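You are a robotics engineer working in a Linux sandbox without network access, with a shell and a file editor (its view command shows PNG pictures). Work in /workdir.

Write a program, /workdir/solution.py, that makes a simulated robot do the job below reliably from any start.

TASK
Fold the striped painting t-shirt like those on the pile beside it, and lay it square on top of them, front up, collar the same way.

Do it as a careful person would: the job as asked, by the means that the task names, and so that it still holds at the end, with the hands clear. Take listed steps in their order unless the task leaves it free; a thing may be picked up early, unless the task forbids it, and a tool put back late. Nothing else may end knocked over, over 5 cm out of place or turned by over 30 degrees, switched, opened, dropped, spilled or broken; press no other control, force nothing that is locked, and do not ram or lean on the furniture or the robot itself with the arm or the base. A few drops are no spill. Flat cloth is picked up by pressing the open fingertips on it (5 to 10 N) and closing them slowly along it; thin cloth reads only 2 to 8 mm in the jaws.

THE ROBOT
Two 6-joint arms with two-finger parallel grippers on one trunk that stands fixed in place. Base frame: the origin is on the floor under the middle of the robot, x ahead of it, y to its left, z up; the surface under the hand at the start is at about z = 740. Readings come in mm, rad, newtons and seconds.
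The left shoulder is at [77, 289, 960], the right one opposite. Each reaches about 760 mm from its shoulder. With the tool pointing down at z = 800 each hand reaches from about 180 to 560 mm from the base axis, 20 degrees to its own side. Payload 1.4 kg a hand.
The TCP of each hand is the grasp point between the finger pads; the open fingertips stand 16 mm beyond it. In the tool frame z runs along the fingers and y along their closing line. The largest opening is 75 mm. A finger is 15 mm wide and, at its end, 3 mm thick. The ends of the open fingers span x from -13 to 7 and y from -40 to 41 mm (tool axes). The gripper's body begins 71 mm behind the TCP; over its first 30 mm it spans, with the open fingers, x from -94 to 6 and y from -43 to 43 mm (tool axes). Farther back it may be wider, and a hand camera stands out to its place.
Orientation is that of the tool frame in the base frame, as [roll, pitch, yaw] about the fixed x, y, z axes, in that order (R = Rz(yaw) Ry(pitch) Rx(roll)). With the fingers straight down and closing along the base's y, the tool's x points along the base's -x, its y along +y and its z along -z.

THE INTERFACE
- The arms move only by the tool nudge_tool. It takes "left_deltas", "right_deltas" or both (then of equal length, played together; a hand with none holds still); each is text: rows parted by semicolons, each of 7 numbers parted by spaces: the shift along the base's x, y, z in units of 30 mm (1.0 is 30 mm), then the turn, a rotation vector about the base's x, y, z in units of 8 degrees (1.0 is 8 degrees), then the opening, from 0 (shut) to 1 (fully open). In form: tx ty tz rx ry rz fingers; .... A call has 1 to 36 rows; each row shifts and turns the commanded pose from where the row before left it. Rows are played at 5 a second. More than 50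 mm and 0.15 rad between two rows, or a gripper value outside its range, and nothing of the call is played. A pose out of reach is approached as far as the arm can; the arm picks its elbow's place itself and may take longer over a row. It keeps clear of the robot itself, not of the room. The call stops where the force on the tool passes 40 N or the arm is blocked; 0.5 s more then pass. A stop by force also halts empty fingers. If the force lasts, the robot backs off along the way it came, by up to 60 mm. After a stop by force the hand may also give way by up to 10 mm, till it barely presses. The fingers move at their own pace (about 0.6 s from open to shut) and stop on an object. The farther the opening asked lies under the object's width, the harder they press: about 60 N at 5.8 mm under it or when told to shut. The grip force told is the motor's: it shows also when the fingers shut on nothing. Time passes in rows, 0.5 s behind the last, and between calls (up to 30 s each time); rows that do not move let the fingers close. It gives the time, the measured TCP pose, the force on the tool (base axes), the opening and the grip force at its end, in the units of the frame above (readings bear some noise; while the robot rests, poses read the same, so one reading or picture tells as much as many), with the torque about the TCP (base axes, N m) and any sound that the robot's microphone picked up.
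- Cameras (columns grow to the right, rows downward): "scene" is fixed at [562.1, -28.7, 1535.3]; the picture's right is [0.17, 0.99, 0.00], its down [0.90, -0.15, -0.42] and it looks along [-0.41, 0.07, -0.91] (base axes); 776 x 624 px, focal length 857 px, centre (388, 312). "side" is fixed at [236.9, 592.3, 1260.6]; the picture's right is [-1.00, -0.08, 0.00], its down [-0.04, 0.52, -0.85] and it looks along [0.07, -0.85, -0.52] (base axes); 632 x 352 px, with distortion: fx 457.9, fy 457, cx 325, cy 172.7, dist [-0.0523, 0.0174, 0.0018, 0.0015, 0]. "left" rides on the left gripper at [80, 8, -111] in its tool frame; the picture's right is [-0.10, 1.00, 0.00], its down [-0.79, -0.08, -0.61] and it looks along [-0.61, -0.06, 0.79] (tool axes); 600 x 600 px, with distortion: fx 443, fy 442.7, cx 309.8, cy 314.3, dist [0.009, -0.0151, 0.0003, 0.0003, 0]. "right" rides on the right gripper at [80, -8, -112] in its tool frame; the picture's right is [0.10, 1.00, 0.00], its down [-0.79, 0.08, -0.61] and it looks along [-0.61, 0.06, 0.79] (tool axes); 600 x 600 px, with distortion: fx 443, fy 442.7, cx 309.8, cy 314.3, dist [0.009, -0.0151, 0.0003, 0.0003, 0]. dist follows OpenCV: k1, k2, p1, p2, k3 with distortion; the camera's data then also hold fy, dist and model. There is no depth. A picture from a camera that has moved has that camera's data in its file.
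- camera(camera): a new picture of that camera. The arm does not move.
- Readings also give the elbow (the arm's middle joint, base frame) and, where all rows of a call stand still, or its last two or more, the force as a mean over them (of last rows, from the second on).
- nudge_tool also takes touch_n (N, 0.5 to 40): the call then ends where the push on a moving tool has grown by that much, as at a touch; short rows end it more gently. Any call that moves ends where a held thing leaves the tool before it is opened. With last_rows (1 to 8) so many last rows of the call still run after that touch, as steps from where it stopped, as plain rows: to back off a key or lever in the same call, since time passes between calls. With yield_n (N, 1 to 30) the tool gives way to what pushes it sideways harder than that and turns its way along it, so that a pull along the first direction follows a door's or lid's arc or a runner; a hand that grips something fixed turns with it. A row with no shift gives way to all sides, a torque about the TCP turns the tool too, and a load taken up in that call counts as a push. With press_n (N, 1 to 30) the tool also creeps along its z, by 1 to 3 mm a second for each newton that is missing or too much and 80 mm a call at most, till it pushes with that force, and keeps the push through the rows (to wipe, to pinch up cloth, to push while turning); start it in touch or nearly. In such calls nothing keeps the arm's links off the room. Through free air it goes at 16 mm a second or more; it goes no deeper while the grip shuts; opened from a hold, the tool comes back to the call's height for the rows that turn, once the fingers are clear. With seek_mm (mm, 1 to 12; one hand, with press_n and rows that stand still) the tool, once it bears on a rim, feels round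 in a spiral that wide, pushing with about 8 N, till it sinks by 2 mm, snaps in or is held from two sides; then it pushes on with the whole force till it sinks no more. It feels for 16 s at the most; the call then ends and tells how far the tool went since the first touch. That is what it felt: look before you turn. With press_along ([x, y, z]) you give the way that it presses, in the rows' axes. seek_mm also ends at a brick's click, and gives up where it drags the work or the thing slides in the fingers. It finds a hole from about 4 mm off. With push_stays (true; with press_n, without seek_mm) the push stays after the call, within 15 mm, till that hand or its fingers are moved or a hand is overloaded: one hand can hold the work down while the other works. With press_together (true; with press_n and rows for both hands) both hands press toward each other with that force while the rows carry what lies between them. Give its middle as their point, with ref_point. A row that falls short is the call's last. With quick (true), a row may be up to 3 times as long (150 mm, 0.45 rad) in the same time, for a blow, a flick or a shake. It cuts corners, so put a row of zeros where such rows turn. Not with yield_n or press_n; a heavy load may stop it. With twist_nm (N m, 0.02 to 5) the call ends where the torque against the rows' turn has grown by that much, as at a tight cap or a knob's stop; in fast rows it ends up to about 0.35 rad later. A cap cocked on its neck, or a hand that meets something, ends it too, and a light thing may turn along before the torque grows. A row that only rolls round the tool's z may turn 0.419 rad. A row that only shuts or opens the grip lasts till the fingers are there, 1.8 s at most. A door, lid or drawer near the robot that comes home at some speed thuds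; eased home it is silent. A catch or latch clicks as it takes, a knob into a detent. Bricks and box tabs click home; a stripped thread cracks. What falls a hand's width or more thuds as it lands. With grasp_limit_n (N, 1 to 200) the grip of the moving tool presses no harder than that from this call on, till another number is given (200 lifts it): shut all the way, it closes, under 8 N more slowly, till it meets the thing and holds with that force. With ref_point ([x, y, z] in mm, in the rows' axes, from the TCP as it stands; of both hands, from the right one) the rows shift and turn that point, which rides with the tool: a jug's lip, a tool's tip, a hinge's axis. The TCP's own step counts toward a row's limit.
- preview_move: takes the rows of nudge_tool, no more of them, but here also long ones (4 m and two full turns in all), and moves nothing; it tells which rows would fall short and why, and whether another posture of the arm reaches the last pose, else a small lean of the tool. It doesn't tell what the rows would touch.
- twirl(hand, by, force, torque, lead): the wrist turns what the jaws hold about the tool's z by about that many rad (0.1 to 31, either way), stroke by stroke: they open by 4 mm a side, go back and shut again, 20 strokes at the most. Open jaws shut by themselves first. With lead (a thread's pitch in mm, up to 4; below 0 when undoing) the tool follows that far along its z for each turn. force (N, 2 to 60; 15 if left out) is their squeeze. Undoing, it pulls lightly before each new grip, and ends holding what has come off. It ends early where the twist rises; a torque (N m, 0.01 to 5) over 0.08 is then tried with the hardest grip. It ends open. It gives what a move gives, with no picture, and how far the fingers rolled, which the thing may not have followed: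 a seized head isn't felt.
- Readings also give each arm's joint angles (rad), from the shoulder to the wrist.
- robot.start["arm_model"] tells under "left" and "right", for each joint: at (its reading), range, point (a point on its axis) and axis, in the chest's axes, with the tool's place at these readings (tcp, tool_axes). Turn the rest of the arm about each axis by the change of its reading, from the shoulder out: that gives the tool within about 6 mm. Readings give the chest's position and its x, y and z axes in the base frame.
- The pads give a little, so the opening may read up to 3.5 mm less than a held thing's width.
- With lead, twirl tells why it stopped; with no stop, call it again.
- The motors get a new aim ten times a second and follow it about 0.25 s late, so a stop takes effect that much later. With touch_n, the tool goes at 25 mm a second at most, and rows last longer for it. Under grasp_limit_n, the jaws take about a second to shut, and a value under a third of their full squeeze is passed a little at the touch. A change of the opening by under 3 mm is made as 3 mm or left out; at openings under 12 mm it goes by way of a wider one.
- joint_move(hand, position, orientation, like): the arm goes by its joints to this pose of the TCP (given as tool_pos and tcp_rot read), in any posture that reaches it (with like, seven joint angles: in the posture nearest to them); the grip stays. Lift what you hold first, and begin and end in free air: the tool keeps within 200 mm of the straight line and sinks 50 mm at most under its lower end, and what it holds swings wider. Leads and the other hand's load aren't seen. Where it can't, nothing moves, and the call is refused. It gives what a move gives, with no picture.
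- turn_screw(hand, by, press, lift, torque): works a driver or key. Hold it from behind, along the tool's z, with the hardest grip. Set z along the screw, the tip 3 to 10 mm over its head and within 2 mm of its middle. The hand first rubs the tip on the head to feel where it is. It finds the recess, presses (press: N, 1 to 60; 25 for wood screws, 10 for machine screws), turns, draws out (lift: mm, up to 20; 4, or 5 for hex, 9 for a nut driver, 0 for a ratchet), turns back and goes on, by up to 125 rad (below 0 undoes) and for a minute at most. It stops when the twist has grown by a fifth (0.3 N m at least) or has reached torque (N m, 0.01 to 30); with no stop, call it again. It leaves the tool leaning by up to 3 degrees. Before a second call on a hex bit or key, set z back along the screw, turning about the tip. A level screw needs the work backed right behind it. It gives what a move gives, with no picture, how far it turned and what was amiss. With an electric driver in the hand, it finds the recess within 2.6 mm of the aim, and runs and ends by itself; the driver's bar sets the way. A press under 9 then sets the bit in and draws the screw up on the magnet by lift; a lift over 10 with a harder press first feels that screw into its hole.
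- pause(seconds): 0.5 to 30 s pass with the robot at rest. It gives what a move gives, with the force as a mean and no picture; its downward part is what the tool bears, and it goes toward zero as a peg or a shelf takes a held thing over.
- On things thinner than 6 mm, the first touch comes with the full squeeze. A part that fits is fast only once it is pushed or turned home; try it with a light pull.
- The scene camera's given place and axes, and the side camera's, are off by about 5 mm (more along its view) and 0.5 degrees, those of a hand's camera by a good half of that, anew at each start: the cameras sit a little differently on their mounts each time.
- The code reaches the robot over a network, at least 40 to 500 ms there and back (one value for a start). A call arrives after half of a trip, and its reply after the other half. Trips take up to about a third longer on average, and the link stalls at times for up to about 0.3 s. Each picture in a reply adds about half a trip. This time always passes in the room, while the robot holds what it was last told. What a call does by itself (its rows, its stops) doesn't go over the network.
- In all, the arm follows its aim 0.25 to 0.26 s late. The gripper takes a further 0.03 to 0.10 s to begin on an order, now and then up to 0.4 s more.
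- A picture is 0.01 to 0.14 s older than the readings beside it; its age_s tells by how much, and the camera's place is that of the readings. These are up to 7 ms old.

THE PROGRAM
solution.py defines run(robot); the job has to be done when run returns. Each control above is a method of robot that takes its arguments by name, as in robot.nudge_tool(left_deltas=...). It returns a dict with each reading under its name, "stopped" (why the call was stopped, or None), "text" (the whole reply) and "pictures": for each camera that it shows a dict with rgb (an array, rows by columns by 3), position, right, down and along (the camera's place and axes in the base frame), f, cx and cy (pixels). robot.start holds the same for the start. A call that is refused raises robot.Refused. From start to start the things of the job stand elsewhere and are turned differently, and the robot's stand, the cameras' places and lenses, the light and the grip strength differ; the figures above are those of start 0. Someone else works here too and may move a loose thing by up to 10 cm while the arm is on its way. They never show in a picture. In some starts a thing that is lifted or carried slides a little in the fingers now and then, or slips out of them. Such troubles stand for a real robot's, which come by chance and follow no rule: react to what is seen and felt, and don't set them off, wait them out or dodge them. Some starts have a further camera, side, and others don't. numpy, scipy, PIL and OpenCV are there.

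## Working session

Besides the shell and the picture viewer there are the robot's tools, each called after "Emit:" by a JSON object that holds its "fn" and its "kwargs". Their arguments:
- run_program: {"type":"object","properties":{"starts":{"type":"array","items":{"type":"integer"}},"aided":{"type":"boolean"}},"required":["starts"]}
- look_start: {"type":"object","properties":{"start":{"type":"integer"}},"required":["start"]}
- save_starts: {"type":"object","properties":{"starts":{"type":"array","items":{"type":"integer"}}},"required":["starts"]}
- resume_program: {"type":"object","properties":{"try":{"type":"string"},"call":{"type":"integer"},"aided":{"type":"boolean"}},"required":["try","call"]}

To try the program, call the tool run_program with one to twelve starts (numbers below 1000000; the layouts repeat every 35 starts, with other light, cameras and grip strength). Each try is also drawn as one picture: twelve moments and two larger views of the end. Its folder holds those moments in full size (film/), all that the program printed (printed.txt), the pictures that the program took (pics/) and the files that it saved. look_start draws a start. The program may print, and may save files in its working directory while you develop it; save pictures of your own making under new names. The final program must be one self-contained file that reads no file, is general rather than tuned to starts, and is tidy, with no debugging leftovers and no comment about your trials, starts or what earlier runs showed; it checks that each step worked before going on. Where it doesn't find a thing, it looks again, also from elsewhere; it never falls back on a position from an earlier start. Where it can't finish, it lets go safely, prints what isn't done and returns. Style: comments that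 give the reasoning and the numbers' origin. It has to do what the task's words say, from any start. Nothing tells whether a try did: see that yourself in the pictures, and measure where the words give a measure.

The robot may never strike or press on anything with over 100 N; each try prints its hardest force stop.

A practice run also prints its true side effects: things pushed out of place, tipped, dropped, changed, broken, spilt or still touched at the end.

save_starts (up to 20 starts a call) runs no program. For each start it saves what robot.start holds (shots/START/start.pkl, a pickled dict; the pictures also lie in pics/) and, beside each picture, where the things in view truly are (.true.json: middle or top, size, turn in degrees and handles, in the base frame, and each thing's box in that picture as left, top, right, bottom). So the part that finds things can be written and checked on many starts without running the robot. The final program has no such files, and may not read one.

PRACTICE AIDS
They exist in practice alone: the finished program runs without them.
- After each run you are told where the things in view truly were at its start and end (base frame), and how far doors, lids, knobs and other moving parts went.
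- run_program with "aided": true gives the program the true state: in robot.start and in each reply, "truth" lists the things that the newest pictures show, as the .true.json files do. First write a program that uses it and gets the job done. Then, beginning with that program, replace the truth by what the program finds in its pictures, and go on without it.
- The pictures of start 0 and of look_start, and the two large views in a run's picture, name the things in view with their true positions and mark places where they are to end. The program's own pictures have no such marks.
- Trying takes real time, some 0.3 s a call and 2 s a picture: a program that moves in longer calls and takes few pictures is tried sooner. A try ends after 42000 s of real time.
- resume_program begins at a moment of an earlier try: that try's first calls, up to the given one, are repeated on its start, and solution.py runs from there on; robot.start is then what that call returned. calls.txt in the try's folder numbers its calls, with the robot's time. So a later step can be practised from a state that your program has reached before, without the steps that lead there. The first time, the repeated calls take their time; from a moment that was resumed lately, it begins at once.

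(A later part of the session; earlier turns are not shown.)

```bash
cd /workdir; ls; ls dev; wc -l dev/a4.py dev/s4.py dev/f12.py; cat dev/strip.py; cat dev/build4.sh
```

```text
dev
pics
runs
shots
solution.py
start0
a3.py
a3_012.py
a3_013.py
a3_014.py
a3_015.py
a3_016.py
a4.py
an2.py
an3.py
an4.py
an5.py
an6.py
an7.py
an8.py
an9.py
b2.py
base.py
blank.png
build.sh
build3.sh
build4.sh
crop.py
dry.py
dry3.py
e1.py
e2.py
e3.py
e4.py
e5.py
e6.py
e7.py
e8.py
e9.py
endpic.py
endpic2.py
f1.py
f10.py
f11.py
f12.py
f2.py
f3.py
f4.py
f5.py
f6.py
f7.py
f8.py
f9.py
final_v1.py
fitcol.py
fitcol2.py
fitk.py
h2.py
h3.py
h4.py
h5.py
handerr.py
handerr2.py
k2.py
kin.py
ld.py
m1.png
m2.png
mont.py
ortho.py
picat.py
reach.py
s3.py
s3_012.py
s3_013.py
s3_014.py
s3_015.py
s3_016.py
s4.py
strip.py
survey.py
tpl.png
tv3.py
zreg.py
  364 dev/a4.py
  276 dev/s4.py
  632 dev/f12.py
 1272 total
"""strip.py fN.py OUT : the tidy program, without the #DEV lines and the tags"""
import sys,re
s=''.join(open('/workdir/dev/'+f).read() for f in ('a4.py','s4.py',sys.argv[1]))
s='\n'.join(l for l in s.split('\n') if not l.rstrip().endswith('#DEV'))
s=re.sub(r",\s*tag='[^']*'",'',s)
s=re.sub(r'\n{4,}','\n\n\n',s).rstrip()+'\n'
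open(sys.argv[2],'w').write(s)
cd /workdir; cat dev/a4.py dev/s4.py dev/$1 > solution.py
```

```bash
cd /workdir; cat dev/a4.py
```

```text
"""Fold a t-shirt like those on the pile beside it, and lay it square on top of them.

1. The hand cameras find the flat shirt and the pile. The shirt's outline, seen in several
   postures, also tells how far each hand truly is from its readings.
2. Both hands lift the shirt by one fold line and lay it down face down, that side folded in.
3. They fold the other side in, which leaves a strip as wide as the pile.
4. Cloth stays square only between two hands, and the left one does not reach the pile. So
   the pile is slid in line with the strip.
5. The strip is drawn on to the pile by its shoulders and folded in half there. A finished
   packet would crumple where it is pinched, and leave its lowest layers behind.
6. The pile is slid back to where it stood.
"""
import contextlib
import re

import cv2
import numpy as np
from scipy.linalg import block_diag
from scipy.spatial.transform import Rotation
import os, time, pickle                                                                 #DEV
np.set_printoptions(suppress=True, precision=1, linewidth=200)                          #DEV
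SID = int(os.getcwd().split('start')[-1].split('_')[0]) if 'start' in os.getcwd() else -1   #DEV
def log(*a):                                                                            #DEV
    with open('log.txt', 'a') as f: print(*a, file=f)                                   #DEV

# Units: mm, degrees and newtons. Whatever comes in pairs is in the order left, right.
HANDS = ("left", "right")
LEFT, RIGHT, BOTH = 0, 1, slice(None)
TABLE = 740.0       # height of the table top, from the robot's description
TIP = 16.0          # the fingertips stand this far beyond the TCP
OPEN = 75.0         # largest opening of the jaws, as described
CALL_ROWS = 36      # most rows of one call
UP = np.array([0.0, 0.0, 1.0])


class Trouble(Exception):
    """A step did not work out; the message says what is wrong."""


def heading(angle):
    """Level unit vector at this angle from the base's x axis."""
    return np.array([np.cos(np.radians(angle)), np.sin(np.radians(angle))])


def angle_of(vector):
    """The reverse of heading."""
    return np.degrees(np.arctan2(vector[..., 1], vector[..., 0]))


def at(xy, z):
    """Level points lifted to the height z."""
    xy = np.asarray(xy, float)[..., :2]
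    return np.concatenate([xy, np.broadcast_to(z, xy.shape[:-1])[..., None]], -1)


def dot(a, b):
    return (a * b).sum(-1, keepdims=True)


def unit(vector):
    return vector / np.sqrt(dot(vector, vector))


def spin(vector):
    """Rotation matrices for an array of rotation vectors (rad)."""
    matrices = Rotation.from_rotvec(np.reshape(vector, (-1, 3))).as_matrix()
    return matrices.reshape(np.shape(vector) + (3,))


# --------------------------------------------------------------------------------------
# A model of the arms, to choose hand orientations that reach and that keep clear
# --------------------------------------------------------------------------------------

# The state of a hand is a row of ten numbers: the fingertips' place, three angles, the gap
# of the jaws and the force that it exerts. With yaw, pitch and roll at 0 the fingers point
# down and close along y. Pitch swings them forward, roll then swings them to the left.
XYZ, ANGLES, GAP, PUSH = slice(0, 3), slice(3, 6), 6, slice(7, 10)
FINGERS_DOWN = np.diag([-1.0, 1.0, -1.0])

BASES = np.array([[60.0, 300.0, 960.0], [60.0, -300.0, 960.0]])   # on the first joints' axes
UPPER_ARM, FOREARM = 264.0, 252.2
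STIFFNESS = np.array([75, 70, 70, 20, 20, 10.0])  # N m/rad, measured by pressing on the table

# Balls (x, y, z, radius; tool axes) round the fingers, the gripper's body and its camera,
# from the robot's description. The radii up the arm are judged from pictures.
TOOL_BALLS = np.array([
    [-3, 0, 8, 22], [-15, 0, -25, 30], [-10, 28, -50, 22], [-10, -28, -50, 22],
    [-12, 22, -85, 24], [-12, -22, -85, 24], [-76, 22, -85, 24], [-76, -22, -85, 24],
    [-44, 0, -125, 34], [35, 0, -125, 10], [86, 0, -118, 24]], float)
RADII = np.r_[TOOL_BALLS[:, 3], 38, 36, 44, 38, 36, 40, 56, 47, 42]
FINGER_BALLS, HAND_BALLS = 4, 14         # so many of them make the fingers, and the whole hand
STAND_FRONT, STAND_TOP = 155.0, 850.0    # edge of the platform that carries the arms


def tool_axes(angles):
    """Rotation matrices of the tool for an array of (yaw, pitch, roll)."""
    yaw, pitch, roll = np.reshape(angles, (-1, 3)).T
    turned = Rotation.from_euler("yxz", np.c_[-pitch, roll, yaw], degrees=True).as_matrix()
    return (turned @ FINGERS_DOWN).reshape(np.shape(angles) + (3,))


def posture(tcp, axes):
    """Inverse kinematics of both arms: a point on each joint's axis, those axes, and how
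    far the joints stay inside their ranges (rad). Lengths and ranges are those of
    robot.start["arm_model"]."""
    x, z = axes[..., 0], axes[..., 2]
    wrist = tcp - 166 * z - 44 * x
    out = unit((wrist - BASES) * [1, 1, 0])
    across = np.cross(UP, out)
    link = unit(z - dot(z, across) * across)
    wrist_axis = np.cross(link, across)
    shoulder, fore = BASES + 20 * out, wrist - 74 * link

    def tilt(vector):
        return np.arctan2(dot(vector, out), vector[..., 2:])

    span = np.sqrt(dot(fore - shoulder, fore - shoulder))
    cosine = (UPPER_ARM ** 2 + span ** 2 - FOREARM ** 2) / (2 * UPPER_ARM * span)
    q2 = tilt(fore - shoulder) - np.arccos(np.clip(cosine, -1, 1))
    elbow = shoulder + UPPER_ARM * (np.sin(q2) * out + np.cos(q2) * UP)
    q3 = (tilt(fore - elbow) - q2 + 1.243) % (2 * np.pi) - 1
    q4 = (tilt(link) - q2 - q3 + np.pi) % (2 * np.pi) - np.pi
    q5 = np.arcsin(dot(z, across))
    q6 = np.arctan2(dot(np.cross(wrist_axis, x), z), -dot(wrist_axis, x))
    slack = np.concatenate([2.0 - q2, q2 + 1.5, 2.85 - q3, 1.54 - abs(q4), 1.5 - abs(q5),
                            2.06 - abs(q6), (505 - span) / 100], -1)
    points = np.stack([BASES + 0 * out, shoulder, elbow, fore, wrist, wrist], -2)
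    return points, np.stack([UP + 0 * out, across, across, across, wrist_axis, z], -2), slack


def levers_of(tcp, axes):
    """The joints' axes, and how far the TCP moves (mm/rad) as each of them turns."""
    points, joint_axes, _ = posture(tcp, axes)
    return joint_axes, np.cross(joint_axes, tcp[..., None, :] - points)


# Each joint stands a little off its reading. The TCP is still read well in front of its own
# shoulder, and the worse the more the posture differs from this one.
HOME_LEVERS = levers_of(np.array([[430.0, 280, 850], [430.0, -280, 850]]),
                        np.array([FINGERS_DOWN] * 2))[1]


class Arms:
    """Plays paths of both hands, given as true fingertip places."""

    def __init__(self, robot):
        self.robot = robot
        self.reading = robot.start
        # What the readings miss, for each hand: six joint offsets (rad), a shift in base
        # axes, and a shift of the camera on its mount. They are found from pictures.
        self.errors = np.zeros((2, 12))
        self.holding = False
        self.resume(self.widths())

    def measured(self):
        """TCPs and tool axes as the motors tell them."""
        tcp = np.array([self.reading[hand + "_tool_pos"] for hand in HANDS], float)
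        angles = [self.reading[hand + "_tcp_rot"] for hand in HANDS]
        return tcp, Rotation.from_euler("xyz", angles).as_matrix()

    def widths(self):
        return np.array([self.reading[hand + "_width"] for hand in HANDS])

    def misreading(self, joint_axes, levers):
        """True less read turn and TCP. Pictures tell little of a plain shift in height."""
        offsets = self.errors[:, :6, None]
        shift = (offsets * (levers - HOME_LEVERS)).sum(-2) + at(self.errors[:, 6:9], 0)
        return (offsets * joint_axes).sum(-2), shift

    def pose(self):
        """True fingertip places and tool axes."""
        tcp, axes = self.measured()
        turn, shift = self.misreading(*levers_of(tcp, axes))
        axes = spin(turn) @ axes
        return tcp + shift + TIP * axes[..., 2], axes

    def resume(self, gaps):
        """Go on from where the hands are, as the robot does at the start and after a stop."""
        self.sent = self.measured()
        tips, axes = self.pose()
        pitch, roll, yaw = Rotation.from_matrix(axes @ FINGERS_DOWN).as_euler("yxz", degrees=True).T
        self.state = np.c_[tips, yaw, -pitch, roll, np.clip(gaps, 0, OPEN), 0 * tips]

    def command(self, states):
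        """The poses to ask for. The joints are springs, so a push is made by
        asking for the pose that they will give way from under just that force."""
        axes = tool_axes(states[..., ANGLES])
        tcp = states[..., XYZ] - TIP * axes[..., 2]
        joint_axes, levers = levers_of(tcp, axes)
        turn, shift = self.misreading(joint_axes, levers)
        tip_levers = levers + np.cross(joint_axes, TIP * axes[..., None, :, 2])
        give = dot(tip_levers / 1000, states[..., None, PUSH]) / STIFFNESS[:, None]
        return (tcp - shift + (give * levers).sum(-2),
                spin((give * joint_axes).sum(-2) - turn) @ axes)

    def clearances(self, states):
        """Room left at the joint limits (0.01 rad), and to the platform, the table and the
        other arm (mm)."""
        tcp, axes = self.command(states)
        points, joint_axes, slack = posture(tcp, axes)
        shoulder, elbow, fore, wrist = (points[..., k, :] for k in (1, 2, 3, 4))
        bulge = np.cross(unit(fore - elbow), joint_axes[..., 1, :])   # the forearm is bowed
        links = [wrist, wrist + 66 * joint_axes[..., 4, :], fore]
        links += [fore + k * ((elbow - fore) / 4 + 15 * bulge) for k in (1, 2, 3)]
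        links += [elbow + k * (shoulder - elbow) / 4 for k in (0, 1, 2)]
        tool = tcp[..., None, :] + TOOL_BALLS[:, :3] @ np.swapaxes(axes, -1, -2)
        balls = np.concatenate([tool, np.stack(links, -2)], -2)
        apart = balls[..., LEFT, :, None, :] - balls[..., RIGHT, None, :, :]
        between = (np.sqrt((apart ** 2).sum(-1)) - RADII[:, None] - RADII).min(-1)
        hand, body = balls[..., :HAND_BALLS, :], TOOL_BALLS[FINGER_BALLS:]
        ahead, above = hand[..., 0] - STAND_FRONT, hand[..., 2] - STAND_TOP
        stand = np.where((ahead > 0) & (above > 0), np.hypot(ahead, above),
                         np.maximum(ahead, above)) - RADII[:HAND_BALLS]
        upward = tool_axes(states[..., ANGLES])[..., 2, :]
        table = states[..., 2:3] - TABLE + upward @ (body[:, :3] - TIP * UP).T - body[:, 3]
        flat = states.shape[:-2] + (-1,)
        return 100 * slack.reshape(flat), stand.reshape(flat), table.reshape(flat), between

    def ease(self, path, tied=True, spare=0):
        """Turn the hands along a path as little and as smoothly as reach and clearance
        allow (Gauss-Newton). A tied path goes on from the present state; one that is not
        is turned all alike."""
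        count = len(path)
        # Open or pressing fingers near the table keep their yaw, and above all their roll.
        low = (path[..., 2] < TABLE + 20) & (path[..., GAP] > 0) | (path[..., PUSH] @ UP < 0)
        weights = np.where(low[..., None], [10.0, 1.0, 400.0], 1.0)
        steps = (np.eye(count) - np.eye(count, k=-1))[0 if tied else 1:]
        stay = np.diag(weights.ravel()) + np.kron(steps.T @ steps, np.eye(6)) * (6 if tied else 1e4)
        probes = np.r_[np.zeros((1, 6)), np.eye(6) / 2].reshape(7, 1, 2, 3)

        def shortfalls(changes, parting):
            trial = np.repeat(path[None], len(changes), 0)
            trial[..., ANGLES] += changes
            # The margins cover the centimetre by which the soft arms miss their aim.
            margins = (8, 12 + spare, 14, 16 + spare)
            rooms = zip(self.clearances(trial), margins, (14, 7, 7, parting))
            return np.concatenate([weight * np.maximum(margin - room, 0)
                                   for room, margin, weight in rooms], -1)

        change = np.zeros(count * 6)
        # Reach comes first: the arms are parted only once both have a sensible posture.
        for parting in (0, 0, 0, 0.5, 1, 2) + (4,) * 14:
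            lack = shortfalls(change.reshape(count, 2, 3) + probes, parting)
            slope = (2 * (lack[1:] - lack[0])).transpose(1, 0, 2)
            normal = stay + block_diag(*(slope @ slope.transpose(0, 2, 1)))
            step = np.linalg.solve(normal, stay @ change + (slope @ lack[0, ..., None]).ravel())
            trials = change - np.outer([1, 0.5, 0.2, 0.05], np.clip(step, -15, 15))
            costs = (shortfalls(trials.reshape(-1, count, 2, 3), parting) ** 2).sum((1, 2))
            change = trials[np.argmin(costs + (trials @ stay * trials).sum(1))]
        eased = path.copy()
        eased[..., ANGLES] += change.reshape(count, 2, 3)
        return eased

    def plan(self, goals):
        """States, one for each row, from the present one through the goals. A row turns by
        8 degrees at most."""
        path = [self.state]
        for goal, step, rows in goals:
            way = np.nan_to_num(goal - path[-1])
            rows = max(rows, np.linalg.norm(way[:, XYZ], axis=1).max() / step,
                       np.linalg.norm(way[:, ANGLES], axis=1).max() / 8)
            rows = int(np.ceil(rows))
            path += list(path[-1] + way * np.linspace(1 / rows, 1, rows)[:, None, None])
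        return np.array(path[1:])

    def rows_for(self, path, split=True):
        """A path as rows of nudge_tool (row, hand, 7 numbers), and each row's place in it."""
        rows, places = [], []
        tcp, axes = self.sent
        for place, (goal_tcp, goal_axes) in enumerate(zip(*self.command(path))):
            shift = goal_tcp - tcp
            turn = Rotation.from_matrix(goal_axes @ np.swapaxes(axes, 1, 2)).as_rotvec()
            # A row may be 50 mm and 0.15 rad long; its units are 30 mm and 8 degrees.
            parts = 1 + split * int(max(np.linalg.norm(shift, axis=1).max() / 49.5,
                                        np.linalg.norm(turn, axis=1).max() / 0.148))
            rows += [np.c_[shift / 30 / parts, np.degrees(turn) / 8 / parts,
                           np.clip(path[place, :, GAP] / OPEN, 0, 1)]] * parts
            places += [place] * parts
            tcp, axes = goal_tcp, goal_axes
        return np.array(rows), places

    def objection(self, path):
        """Whether a path would fall short. Where room is tight, the robot's preview decides."""
        _, stand, _, between = self.clearances(path)
        if min(stand.min(), between.min()) > 40:
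            return False
        # The preview takes long rows, but no more of them than a move does.
        sparse, _ = self.rows_for(path[::-1 - len(path) // CALL_ROWS][::-1], split=False)
        text = self.robot.preview_move(**as_text(sparse))["text"]
        if "fall short" in text: log('   PREVIEW', text[:300])                           #DEV
        return "fall short" in text

    def move(self, *goals, tag=''):
        """Go through the goals. Each time the robot finds the way too tight, beforehand or
        on the way, the rest is eased again with more room to spare."""
        path, spare = self.plan(goals), 0
        for _ in range(7):
            eased = self.ease(path, spare=spare)
            if spare < 20 and self.objection(eased):
                spare += 11
                continue
            rooms = [r.min(-1) for r in self.clearances(eased)]; self.tag = tag          #DEV
            bad = any(r.min() < m for r, m in zip(rooms, (2, 3, 5, 8)))                  #DEV
            log('!!' if bad else '..', tag, 'slack/stand/table/gap', np.array([r.min() for r in rooms]).round(), 'spare', spare, 'of', len(path), 'end', eased[-1][:, :6].round().ravel())  #DEV
            cut = self.play(eased)
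            if cut is None:
                return
            path = eased[min(cut + 1, len(path) - 1):]
            if "would meet" in self.reading["text"]:
                spare += 11
                if spare > 45:
                    break
        raise Trouble("a place is out of reach")

    def play(self, path):
        """Play a path. A row that falls short, or cloth that gives way between closing
        fingers, ends a call without harm: then the place where it ended is returned."""
        rows, places = self.rows_for(path)
        for first in range(0, len(rows), CALL_ROWS):
            t0 = time.time()                                                             #DEV
            self.reading = self.robot.nudge_tool(**as_text(rows[first:first + CALL_ROWS]))
            r = self.reading; ex = [l for l in r['text'].split('\n') if l and not l.startswith(('time_s', 'left_', 'right_', 'chest', 'left joints', 'right joints', 'stops so', 'truth'))]  #DEV
            log('[%s] rows %d t=%.1f real %.0f' % (self.tag, len(rows[first:first + 36]), r['time_s'], time.time() - t0), 'STOPPED ' + r['stopped'] if r['stopped'] else '', ex or '')   #DEV
            stopped = self.reading["stopped"] or ""
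            end = re.search(r"(?:stopped in|out of reach.*?) row (\d+)",
                            stopped + self.reading["text"])
            if stopped or end:
                cut = places[min(first + int(end[1]), len(rows)) - 1] if end else 0
                self.resume(path[cut, :, GAP])
                log('     CUT', cut, 'tips', self.pose()[0].ravel(), 'w', self.widths())   #DEV
                if stopped and "left the tool" not in stopped:
                    raise Trouble("a move was stopped: " + stopped)
                if not stopped and path[cut, :, PUSH].any():      # the push is still asked for
                    self.sent, self.state = self.command(path[cut]), path[cut]
            else:
                cut = None
            # Jaws that have lost the cloth read 0.0.
            if self.holding and self.widths().min() < 0.4:
                self.resume(0 * self.widths())
                raise Trouble("the shirt slipped out of the fingers")
            if cut is not None:
                return cut
        self.sent, self.state = self.command(path[-1]), path[-1]
        log('     off', (self.pose()[0] - self.state[:, XYZ]).ravel(), 'F', r['left_contact_force'], r['right_contact_force'], 'w', self.widths())   #DEV
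        return None


def as_text(rows):
    """Rows as the arguments of nudge_tool."""
    return {hand + "_deltas": ";".join(" ".join("%.4f" % x for x in row) for row in rows[:, k])
            for k, hand in enumerate(HANDS)}


def aim(tip=None, yaw=None, pitch=None, roll=None, gap=None, push=None, hand=BOTH,
        step=45.0, rows=1):
    """A goal for Arms.move. What is left out stays as it is. Step is the longest way of
    one row (0.2 s), and rows is the least number of them."""
    goal = np.full((2, 10), np.nan)
    for column, value in zip((XYZ, 3, 4, 5, GAP, PUSH), (tip, yaw, pitch, roll, gap, push)):
        if value is not None:
            goal[hand, column] = value
    return goal, step, rows
```

```bash
cd /workdir; cat dev/s4.py
```

```text
# --------------------------------------------------------------------------------------
# Seeing: the hand cameras tell bare table from cloth
# --------------------------------------------------------------------------------------

# Half of the flat shirt's outline, as measured in pictures: (way from the hem to the
# collar, way from the middle line). Hem corner, armpit, cuff, shoulder seam, collar.
HALF_SHIRT = [(0, 166), (264, 167), (248, 205), (336, 260), (346, 252), (408, 143),
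              (438, 66), (451, 54), (436, 25)]
# The same for a folded one, from its middle, in parts of its length and width.
HALF_FOLDED = [(-0.49, 0.37), (-0.44, 0.455), (-0.26, 0.485), (0.40, 0.497), (0.46, 0.35),
               (0.50, 0.275), (0.455, 0.13)]
SHIRT, FOLDED = (np.array(half + [(a, -b) for a, b in half[::-1]], float)
                 for half in (HALF_SHIRT, HALF_FOLDED))
PILE_TOP = TABLE + 42       # two folded shirts of 21 mm
PILE_RIM = TABLE + 28       # the height at which the upper one is widest

# The map of the table: cells of 2 mm over all that the hands can see.
CELL, CORNER = 2.0, np.array([130.0, -720.0])
GRID = CORNER + CELL * np.moveaxis(np.mgrid[:330, :630], 0, -1)

# Usual sizes of a hand's errors (see Arms.errors); the wrist joints are the least exact.
ERROR_SIZES = np.r_[np.radians([0.7, 0.6, 0.6, 1.7, 1.3, 2.0]), 2.5, 2.5, 3.0, 2.5, 2.5, 2.5]


def disc(size):
    """A round brush, this many cells or pixels wide."""
    return cv2.getStructuringElement(cv2.MORPH_ELLIPSE, (size, size))


def placed(outline, pose):
    """An outline, or one point of it, laid on the table at the pose (x, y, angle)."""
    return pose[:2] + np.asarray(outline) @ np.array([heading(pose[2]), heading(pose[2] + 90)])


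def local(points, pose):
    """Points of the table in the axes of a pose: the reverse of placed."""
    return (points - pose[:2]) @ np.array([heading(pose[2]), heading(pose[2] + 90)]).T


class View:
    """A picture of a hand's camera, each pixel marked cloth (1), table (-1) or unknown (0)."""

    def __init__(self, hand, picture, tcps, axes, width):
        self.hand, self.tcp, self.axes = hand, tcps[hand], axes[hand]
        joint_axes, levers = levers_of(tcps, axes)
        self.joint_axes, self.levers = joint_axes[hand], (levers - HOME_LEVERS)[hand]
        self.offset = np.array(picture["position"], float) - self.tcp
        self.frame = np.array([picture[key] for key in ("right", "down", "along")], float)
        self.lens = (np.array([[picture["f"], 0, picture["cx"]],
                               [0, picture.get("fy", picture["f"]), picture["cy"]], [0, 0, 1.0]]),
                     np.array(picture.get("dist", [0] * 5), float))
        rgb = cv2.GaussianBlur(np.asarray(picture["rgb"])[..., :3].astype(np.float32), (0, 0), 1.2)
        light = rgb.sum(2)
        warmth = (rgb[..., 0] - rgb[..., 2]) / (light + 1)
        free = ~self.own_gripper(light.shape, width)
        # Wood has a warmth of 0.2 to 0.35, the grey cloth about 0, its stripes less. Each
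        # camera has its own cast, so the limit is put half way between the two it sees.
        wood = free & (warmth > 0.16)
        wood_warmth, wood_light = ((np.median(warmth[wood]), np.median(light[wood]))
                                   if wood.sum() > 2000 else (0.27, 0.8 * np.median(light[free])))
        grey = free & (light > 0.9 * wood_light) & (warmth < wood_warmth - 0.13)
        grey_warmth = np.median(warmth[grey]) if grey.sum() > 2000 else wood_warmth - 0.26
        wood = warmth > (wood_warmth + grey_warmth) / 2
        self.blueness = grey_warmth - warmth
        # The robot is as grey as the cloth but much darker; the stripes are dark but blue.
        cloth = ~wood & (light > np.where(self.blueness > 0.14, 0.25, 0.6) * wood_light)
        wood &= light > 0.15 * wood_light
        self.rgb = rgb                                                                   #DEV
        self.marks = (cloth.astype(np.float32) - wood) * free

    def rays(self, pixels):
        """Directions (camera axes) of an array of (column, row)."""
        flat = cv2.undistortPoints(np.float32(pixels).reshape(-1, 1, 2), *self.lens)[:, 0]
        return np.c_[flat, np.ones(len(flat))]

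    def own_gripper(self, shape, width):
        """Pixels that may show the hand itself: its outline in the plane of the fingers,
        with a margin."""
        rows, columns = np.mgrid[:shape[0]:4, :shape[1]:4]
        rays = self.rays(np.dstack([columns, rows])) @ self.frame @ self.axes
        eye = self.offset @ self.axes
        _, y, z = (eye + rays * (-eye[0] / np.minimum(rays[:, :1], -0.01))).T
        finger = (z < 42) & (abs(abs(y) - width / 2 - 5) < np.interp(z, [-50, 0, 42], [38, 17, 11]))
        hidden = (finger | (z < -50)).reshape(rows.shape)
        return np.kron(hidden, np.ones((4, 4), bool))[:shape[0], :shape[1]]

    def camera(self, errors):
        """The camera's true place and axes."""
        offsets, shift, mount = np.split(errors[self.hand], [6, 9])
        turn, tcp = spin(offsets @ self.joint_axes), self.tcp + offsets @ self.levers + shift
        return tcp + turn @ (self.offset + self.axes @ mount), self.frame @ turn.T

    def edge_rays(self):
        """Rays through some hundred pixels where cloth borders on table."""
        table = cv2.morphologyEx(np.uint8(self.marks < 0), cv2.MORPH_OPEN, disc(5))
        cloth = cv2.morphologyEx(np.uint8(self.marks > 0), cv2.MORPH_CLOSE, disc(5))
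        known = cv2.erode(cv2.morphologyEx(table | cloth, cv2.MORPH_CLOSE, disc(5)), disc(9))
        rows, columns = np.nonzero(cv2.morphologyEx(table, cv2.MORPH_GRADIENT, disc(3)) & known)
        picked = np.random.default_rng(0).permutation(len(rows))[:300]
        return self.rays(np.c_[columns, rows][picked]) if len(picked) else np.zeros((0, 3))

    def on_level(self, rays, errors, z):
        """Where rays meet the level z."""
        place, frame = self.camera(errors)
        rays = rays @ frame
        return (place + rays * (z - place[2]) / np.minimum(rays[:, 2:], -0.05))[:, :2]

    def from_above(self, image, errors, z):
        """An image of this view drawn on the map, as if all of it lay at the height z."""
        place, frame = self.camera(errors)
        x, y, depth = np.moveaxis(np.float32((at(GRID, z) - place) @ frame.T), -1, 0)
        x, y = x / np.maximum(depth, 1), y / np.maximum(depth, 1)
        (matrix, (k1, k2, *_)), radius = self.lens, x * x + y * y
        scale = np.where((depth > 1) & (radius < 1.2), 1 + radius * (k1 + radius * k2), 1e4)
        return cv2.remap(np.float32(image), np.float32(matrix[0, 2] + matrix[0, 0] * x * scale),
                         np.float32(matrix[1, 2] + matrix[1, 1] * y * scale), cv2.INTER_LINEAR)


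def table_map(views, errors, z):
    """Marks of the map's cells at the height z. A cell through which a view sees the table
    is empty: that takes off what a thick edge hides. Views flatter than 45 degrees are
    inexact, so they only fill the gaps."""
    def merged(marks):
        return np.float32(np.where(marks.min(0) < -0.01, -1, marks.max(0) > 0.01))

    marks = np.array([view.from_above(view.marks, errors, z) for view in views])
    eyes = [view.camera(errors)[0] for view in views]
    steep = merged(marks * [np.linalg.norm(GRID - eye[:2], axis=2) < eye[2] - z for eye in eyes])
    return np.where(steep != 0, steep, merged(marks))


def search(marks, outline, angles):
    """The pose at which an outline fits the map best, to about a centimetre."""
    coarse = cv2.resize(marks, None, fx=1 / 3, fy=1 / 3, interpolation=cv2.INTER_AREA)
    cell, middle = 3 * CELL, outline.mean(0)
    half = int(np.linalg.norm(outline - middle, axis=1).max() / cell) + 6
    coarse = np.pad(coarse, half)
    best = (-np.inf, None)
    for angle in angles:
        corners = placed(outline - middle, np.array([0, 0, angle])) / cell + half
        inside = cv2.fillPoly(np.zeros((2 * half + 1,) * 2, np.float32),
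                              [np.int32(np.round(corners[:, ::-1]))], 1)
        # Cloth counts inside the outline, and table in a band round it.
        scores = cv2.matchTemplate(coarse, 2 * inside - cv2.dilate(inside, disc(9)), cv2.TM_CCORR)
        centre = CORNER + CELL + cell * np.array(np.unravel_index(scores.argmax(), scores.shape))
        if scores.max() > best[0]:
            best = (scores.max(), np.r_[placed(-middle, np.r_[centre, angle]), angle])
    return best[1]


def off_outline(points, outline):
    """Distance of points from an outline that runs clockwise; below 0 inside."""
    sides = np.roll(outline, -1, 0) - outline
    away = points[:, None] - outline
    away = away - sides * np.clip(dot(away, sides) / dot(sides, sides), 0, 1)
    nearest = dot(away, away)[..., 0].argmin(1)
    away, sides = away[np.arange(len(points)), nearest], sides[nearest]
    return np.hypot(*away.T) * np.sign(sides[:, 0] * away[:, 1] - sides[:, 1] * away[:, 0])


def robust_fit(misses, guess, usual, sizes):
    """Gauss-Newton on misses(x) (mm), heeding ever less those that are far off. x is
    expected to lie within about its sizes of its usual value."""
    x = np.array(guess, float)
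    for limit in (30, 20, 14, 10, 7, 5, 4, 3, 3, 3, 3):
        miss = misses(x)
        slopes = np.array([misses(x + step) - miss for step in np.diag(sizes / 200)]).T * 200
        # Neighbouring edge pixels share their errors, so each counts as 4 mm uncertain.
        weights = 1 / (1 + (miss / limit) ** 2) ** 2 / max(4, limit) ** 2
        normal = slopes.T @ (slopes * weights[:, None]) + np.eye(len(x))
        x -= sizes * np.linalg.solve(normal, slopes.T @ (weights * miss) + (x - usual) / sizes)
    return x


def fit_shirt(views, pose, errors):
    """The flat shirt's pose and both hands' errors, from its outline in all the views."""
    rays = [view.edge_rays() for view in views]

    def misses(x):
        trial = x[3:].reshape(2, -1)
        points = [view.on_level(ray, trial, TABLE + 2) for view, ray in zip(views, rays)]
        return off_outline(np.concatenate(points), placed(SHIRT, x[:3]))

    x = robust_fit(misses, np.r_[pose, errors.ravel()], np.r_[pose, 0 * errors.ravel()],
                   np.r_[50, 50, 20, ERROR_SIZES, ERROR_SIZES])
    return x[:3], x[3:].reshape(2, -1)


def fit_pile(views, errors, guess, z):
    """Middle, angle, length and width of the pile, from the edges near a guess at these."""
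    points = np.concatenate([view.on_level(view.edge_rays(), errors, z) for view in views])
    points = points[abs(off_outline(points, placed(FOLDED * guess[3:], guess))) < 30]
    return robust_fit(lambda x: off_outline(points, placed(FOLDED * x[3:], x)), guess, guess,
                      np.array([50, 50, 20, 5, 5.0]))


def filled(outline):
    """The map's cells inside an outline."""
    corners = np.int32(np.round((outline - CORNER) / CELL * 8))[:, ::-1]
    return cv2.fillPoly(np.zeros(GRID.shape[:2], np.uint8), [corners], 1, shift=3)


def agreement(marks, region):
    """In bands 6 to 16 mm inside and outside a region's edge: the share of the cells that
    are known, and the share of these that show cloth inside and table outside. A few
    cells alone cannot outweigh what is expected."""
    inner = cv2.erode(region, disc(7)) - cv2.erode(region, disc(17))
    outer = cv2.dilate(region, disc(17)) - cv2.dilate(region, disc(7))
    votes = np.r_[marks[inner > 0], -marks[outer > 0]]
    return (votes != 0).mean(), ((votes > 0).sum() + 100) / ((votes != 0).sum() + 100)


def striped(views, errors, z, outline):
    """How blue the cloth inside an outline is, on average."""
    inside, blue, cloth = filled(outline) > 0, 0, 1
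    for view in views:
        blue += view.from_above(view.blueness * (view.marks > 0), errors, z)[inside].sum()
        cloth += view.from_above(view.marks > 0, errors, z)[inside].sum()
    return blue / cloth


def cloth_region(marks, seed):
    """The piece of cloth at the seed point, without specks and with its paint spots filled."""
    cloth = cv2.morphologyEx(np.uint8(marks > 0), cv2.MORPH_CLOSE, disc(3))
    outlines = cv2.findContours(cv2.morphologyEx(cloth, cv2.MORPH_OPEN, disc(3)),
                                cv2.RETR_EXTERNAL, cv2.CHAIN_APPROX_SIMPLE)[0]
    cell = tuple(float(k) for k in (seed - CORNER)[::-1] / CELL)
    best = max(outlines, key=lambda line: cv2.pointPolygonTest(line, cell, True), default=None)
    return cv2.drawContours(0 * cloth, [best], 0, 1, -1) if best is not None else 0 * cloth


class Shape:
    """The partly folded shirt from above. Its own axes go by the first fold, its far edge:
    across, away from the robot, and along, to the left."""

    def __init__(self, region, angle):
        self.region = region
        for _ in range(2):
            self.turn_to(angle)
            stations = np.arange(self.ends[0] + 60, self.ends[1] - 30, 8)
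            far = [self.sides(along)[1] for along in stations]
            angle -= np.degrees(np.arctan(np.polyfit(stations, far, 1)[0]))
        self.turn_to(angle)

    def turn_to(self, angle):
        """Set its own axes, and its cells and its two ends in these."""
        self.angle, self.axes = angle, np.array([heading(angle), heading(angle + 90)])
        self.across, self.along = self.axes
        self.points = GRID[self.region > 0] @ self.axes.T
        self.ends = np.array([self.points[:, 1].min(), self.points[:, 1].max()])

    def sides(self, along):
        """The near and the far edge at this place along the shirt."""
        across = self.points[abs(self.points[:, 1] - along) < 12, 0]
        return np.array([across.min(), across.max()])

    def edge(self, near, inward):
        """Where a line that runs inward through a point near the outline meets the cloth."""
        line = near + np.arange(-12, 40)[:, None] * inward
        rows, columns = np.int32(np.round((line - CORNER) / CELL)).T
        return line[self.region[rows, columns].argmax()]

    def widths(self):
        """Its width at five places from the shoulders to the hem."""
        return np.array([np.ptp(self.sides(along))
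                         for along in np.linspace(self.ends[0] + 50, self.ends[1] - 25, 5)])

    def corners(self, end):
        """The near and the far corner at the right (0) or left (1) end, in its own axes.
        Corners are rounded, so the side is taken 60 mm and the end 14 mm away from them."""
        outward = 2 * end - 1
        sides = self.sides(self.ends[end] - 60 * outward)
        lines = [self.points[abs(self.points[:, 0] - x) < 5, 1] for x in sides + [14, -14]]
        return np.c_[sides, [line.max() if end else line.min() for line in lines]]
```

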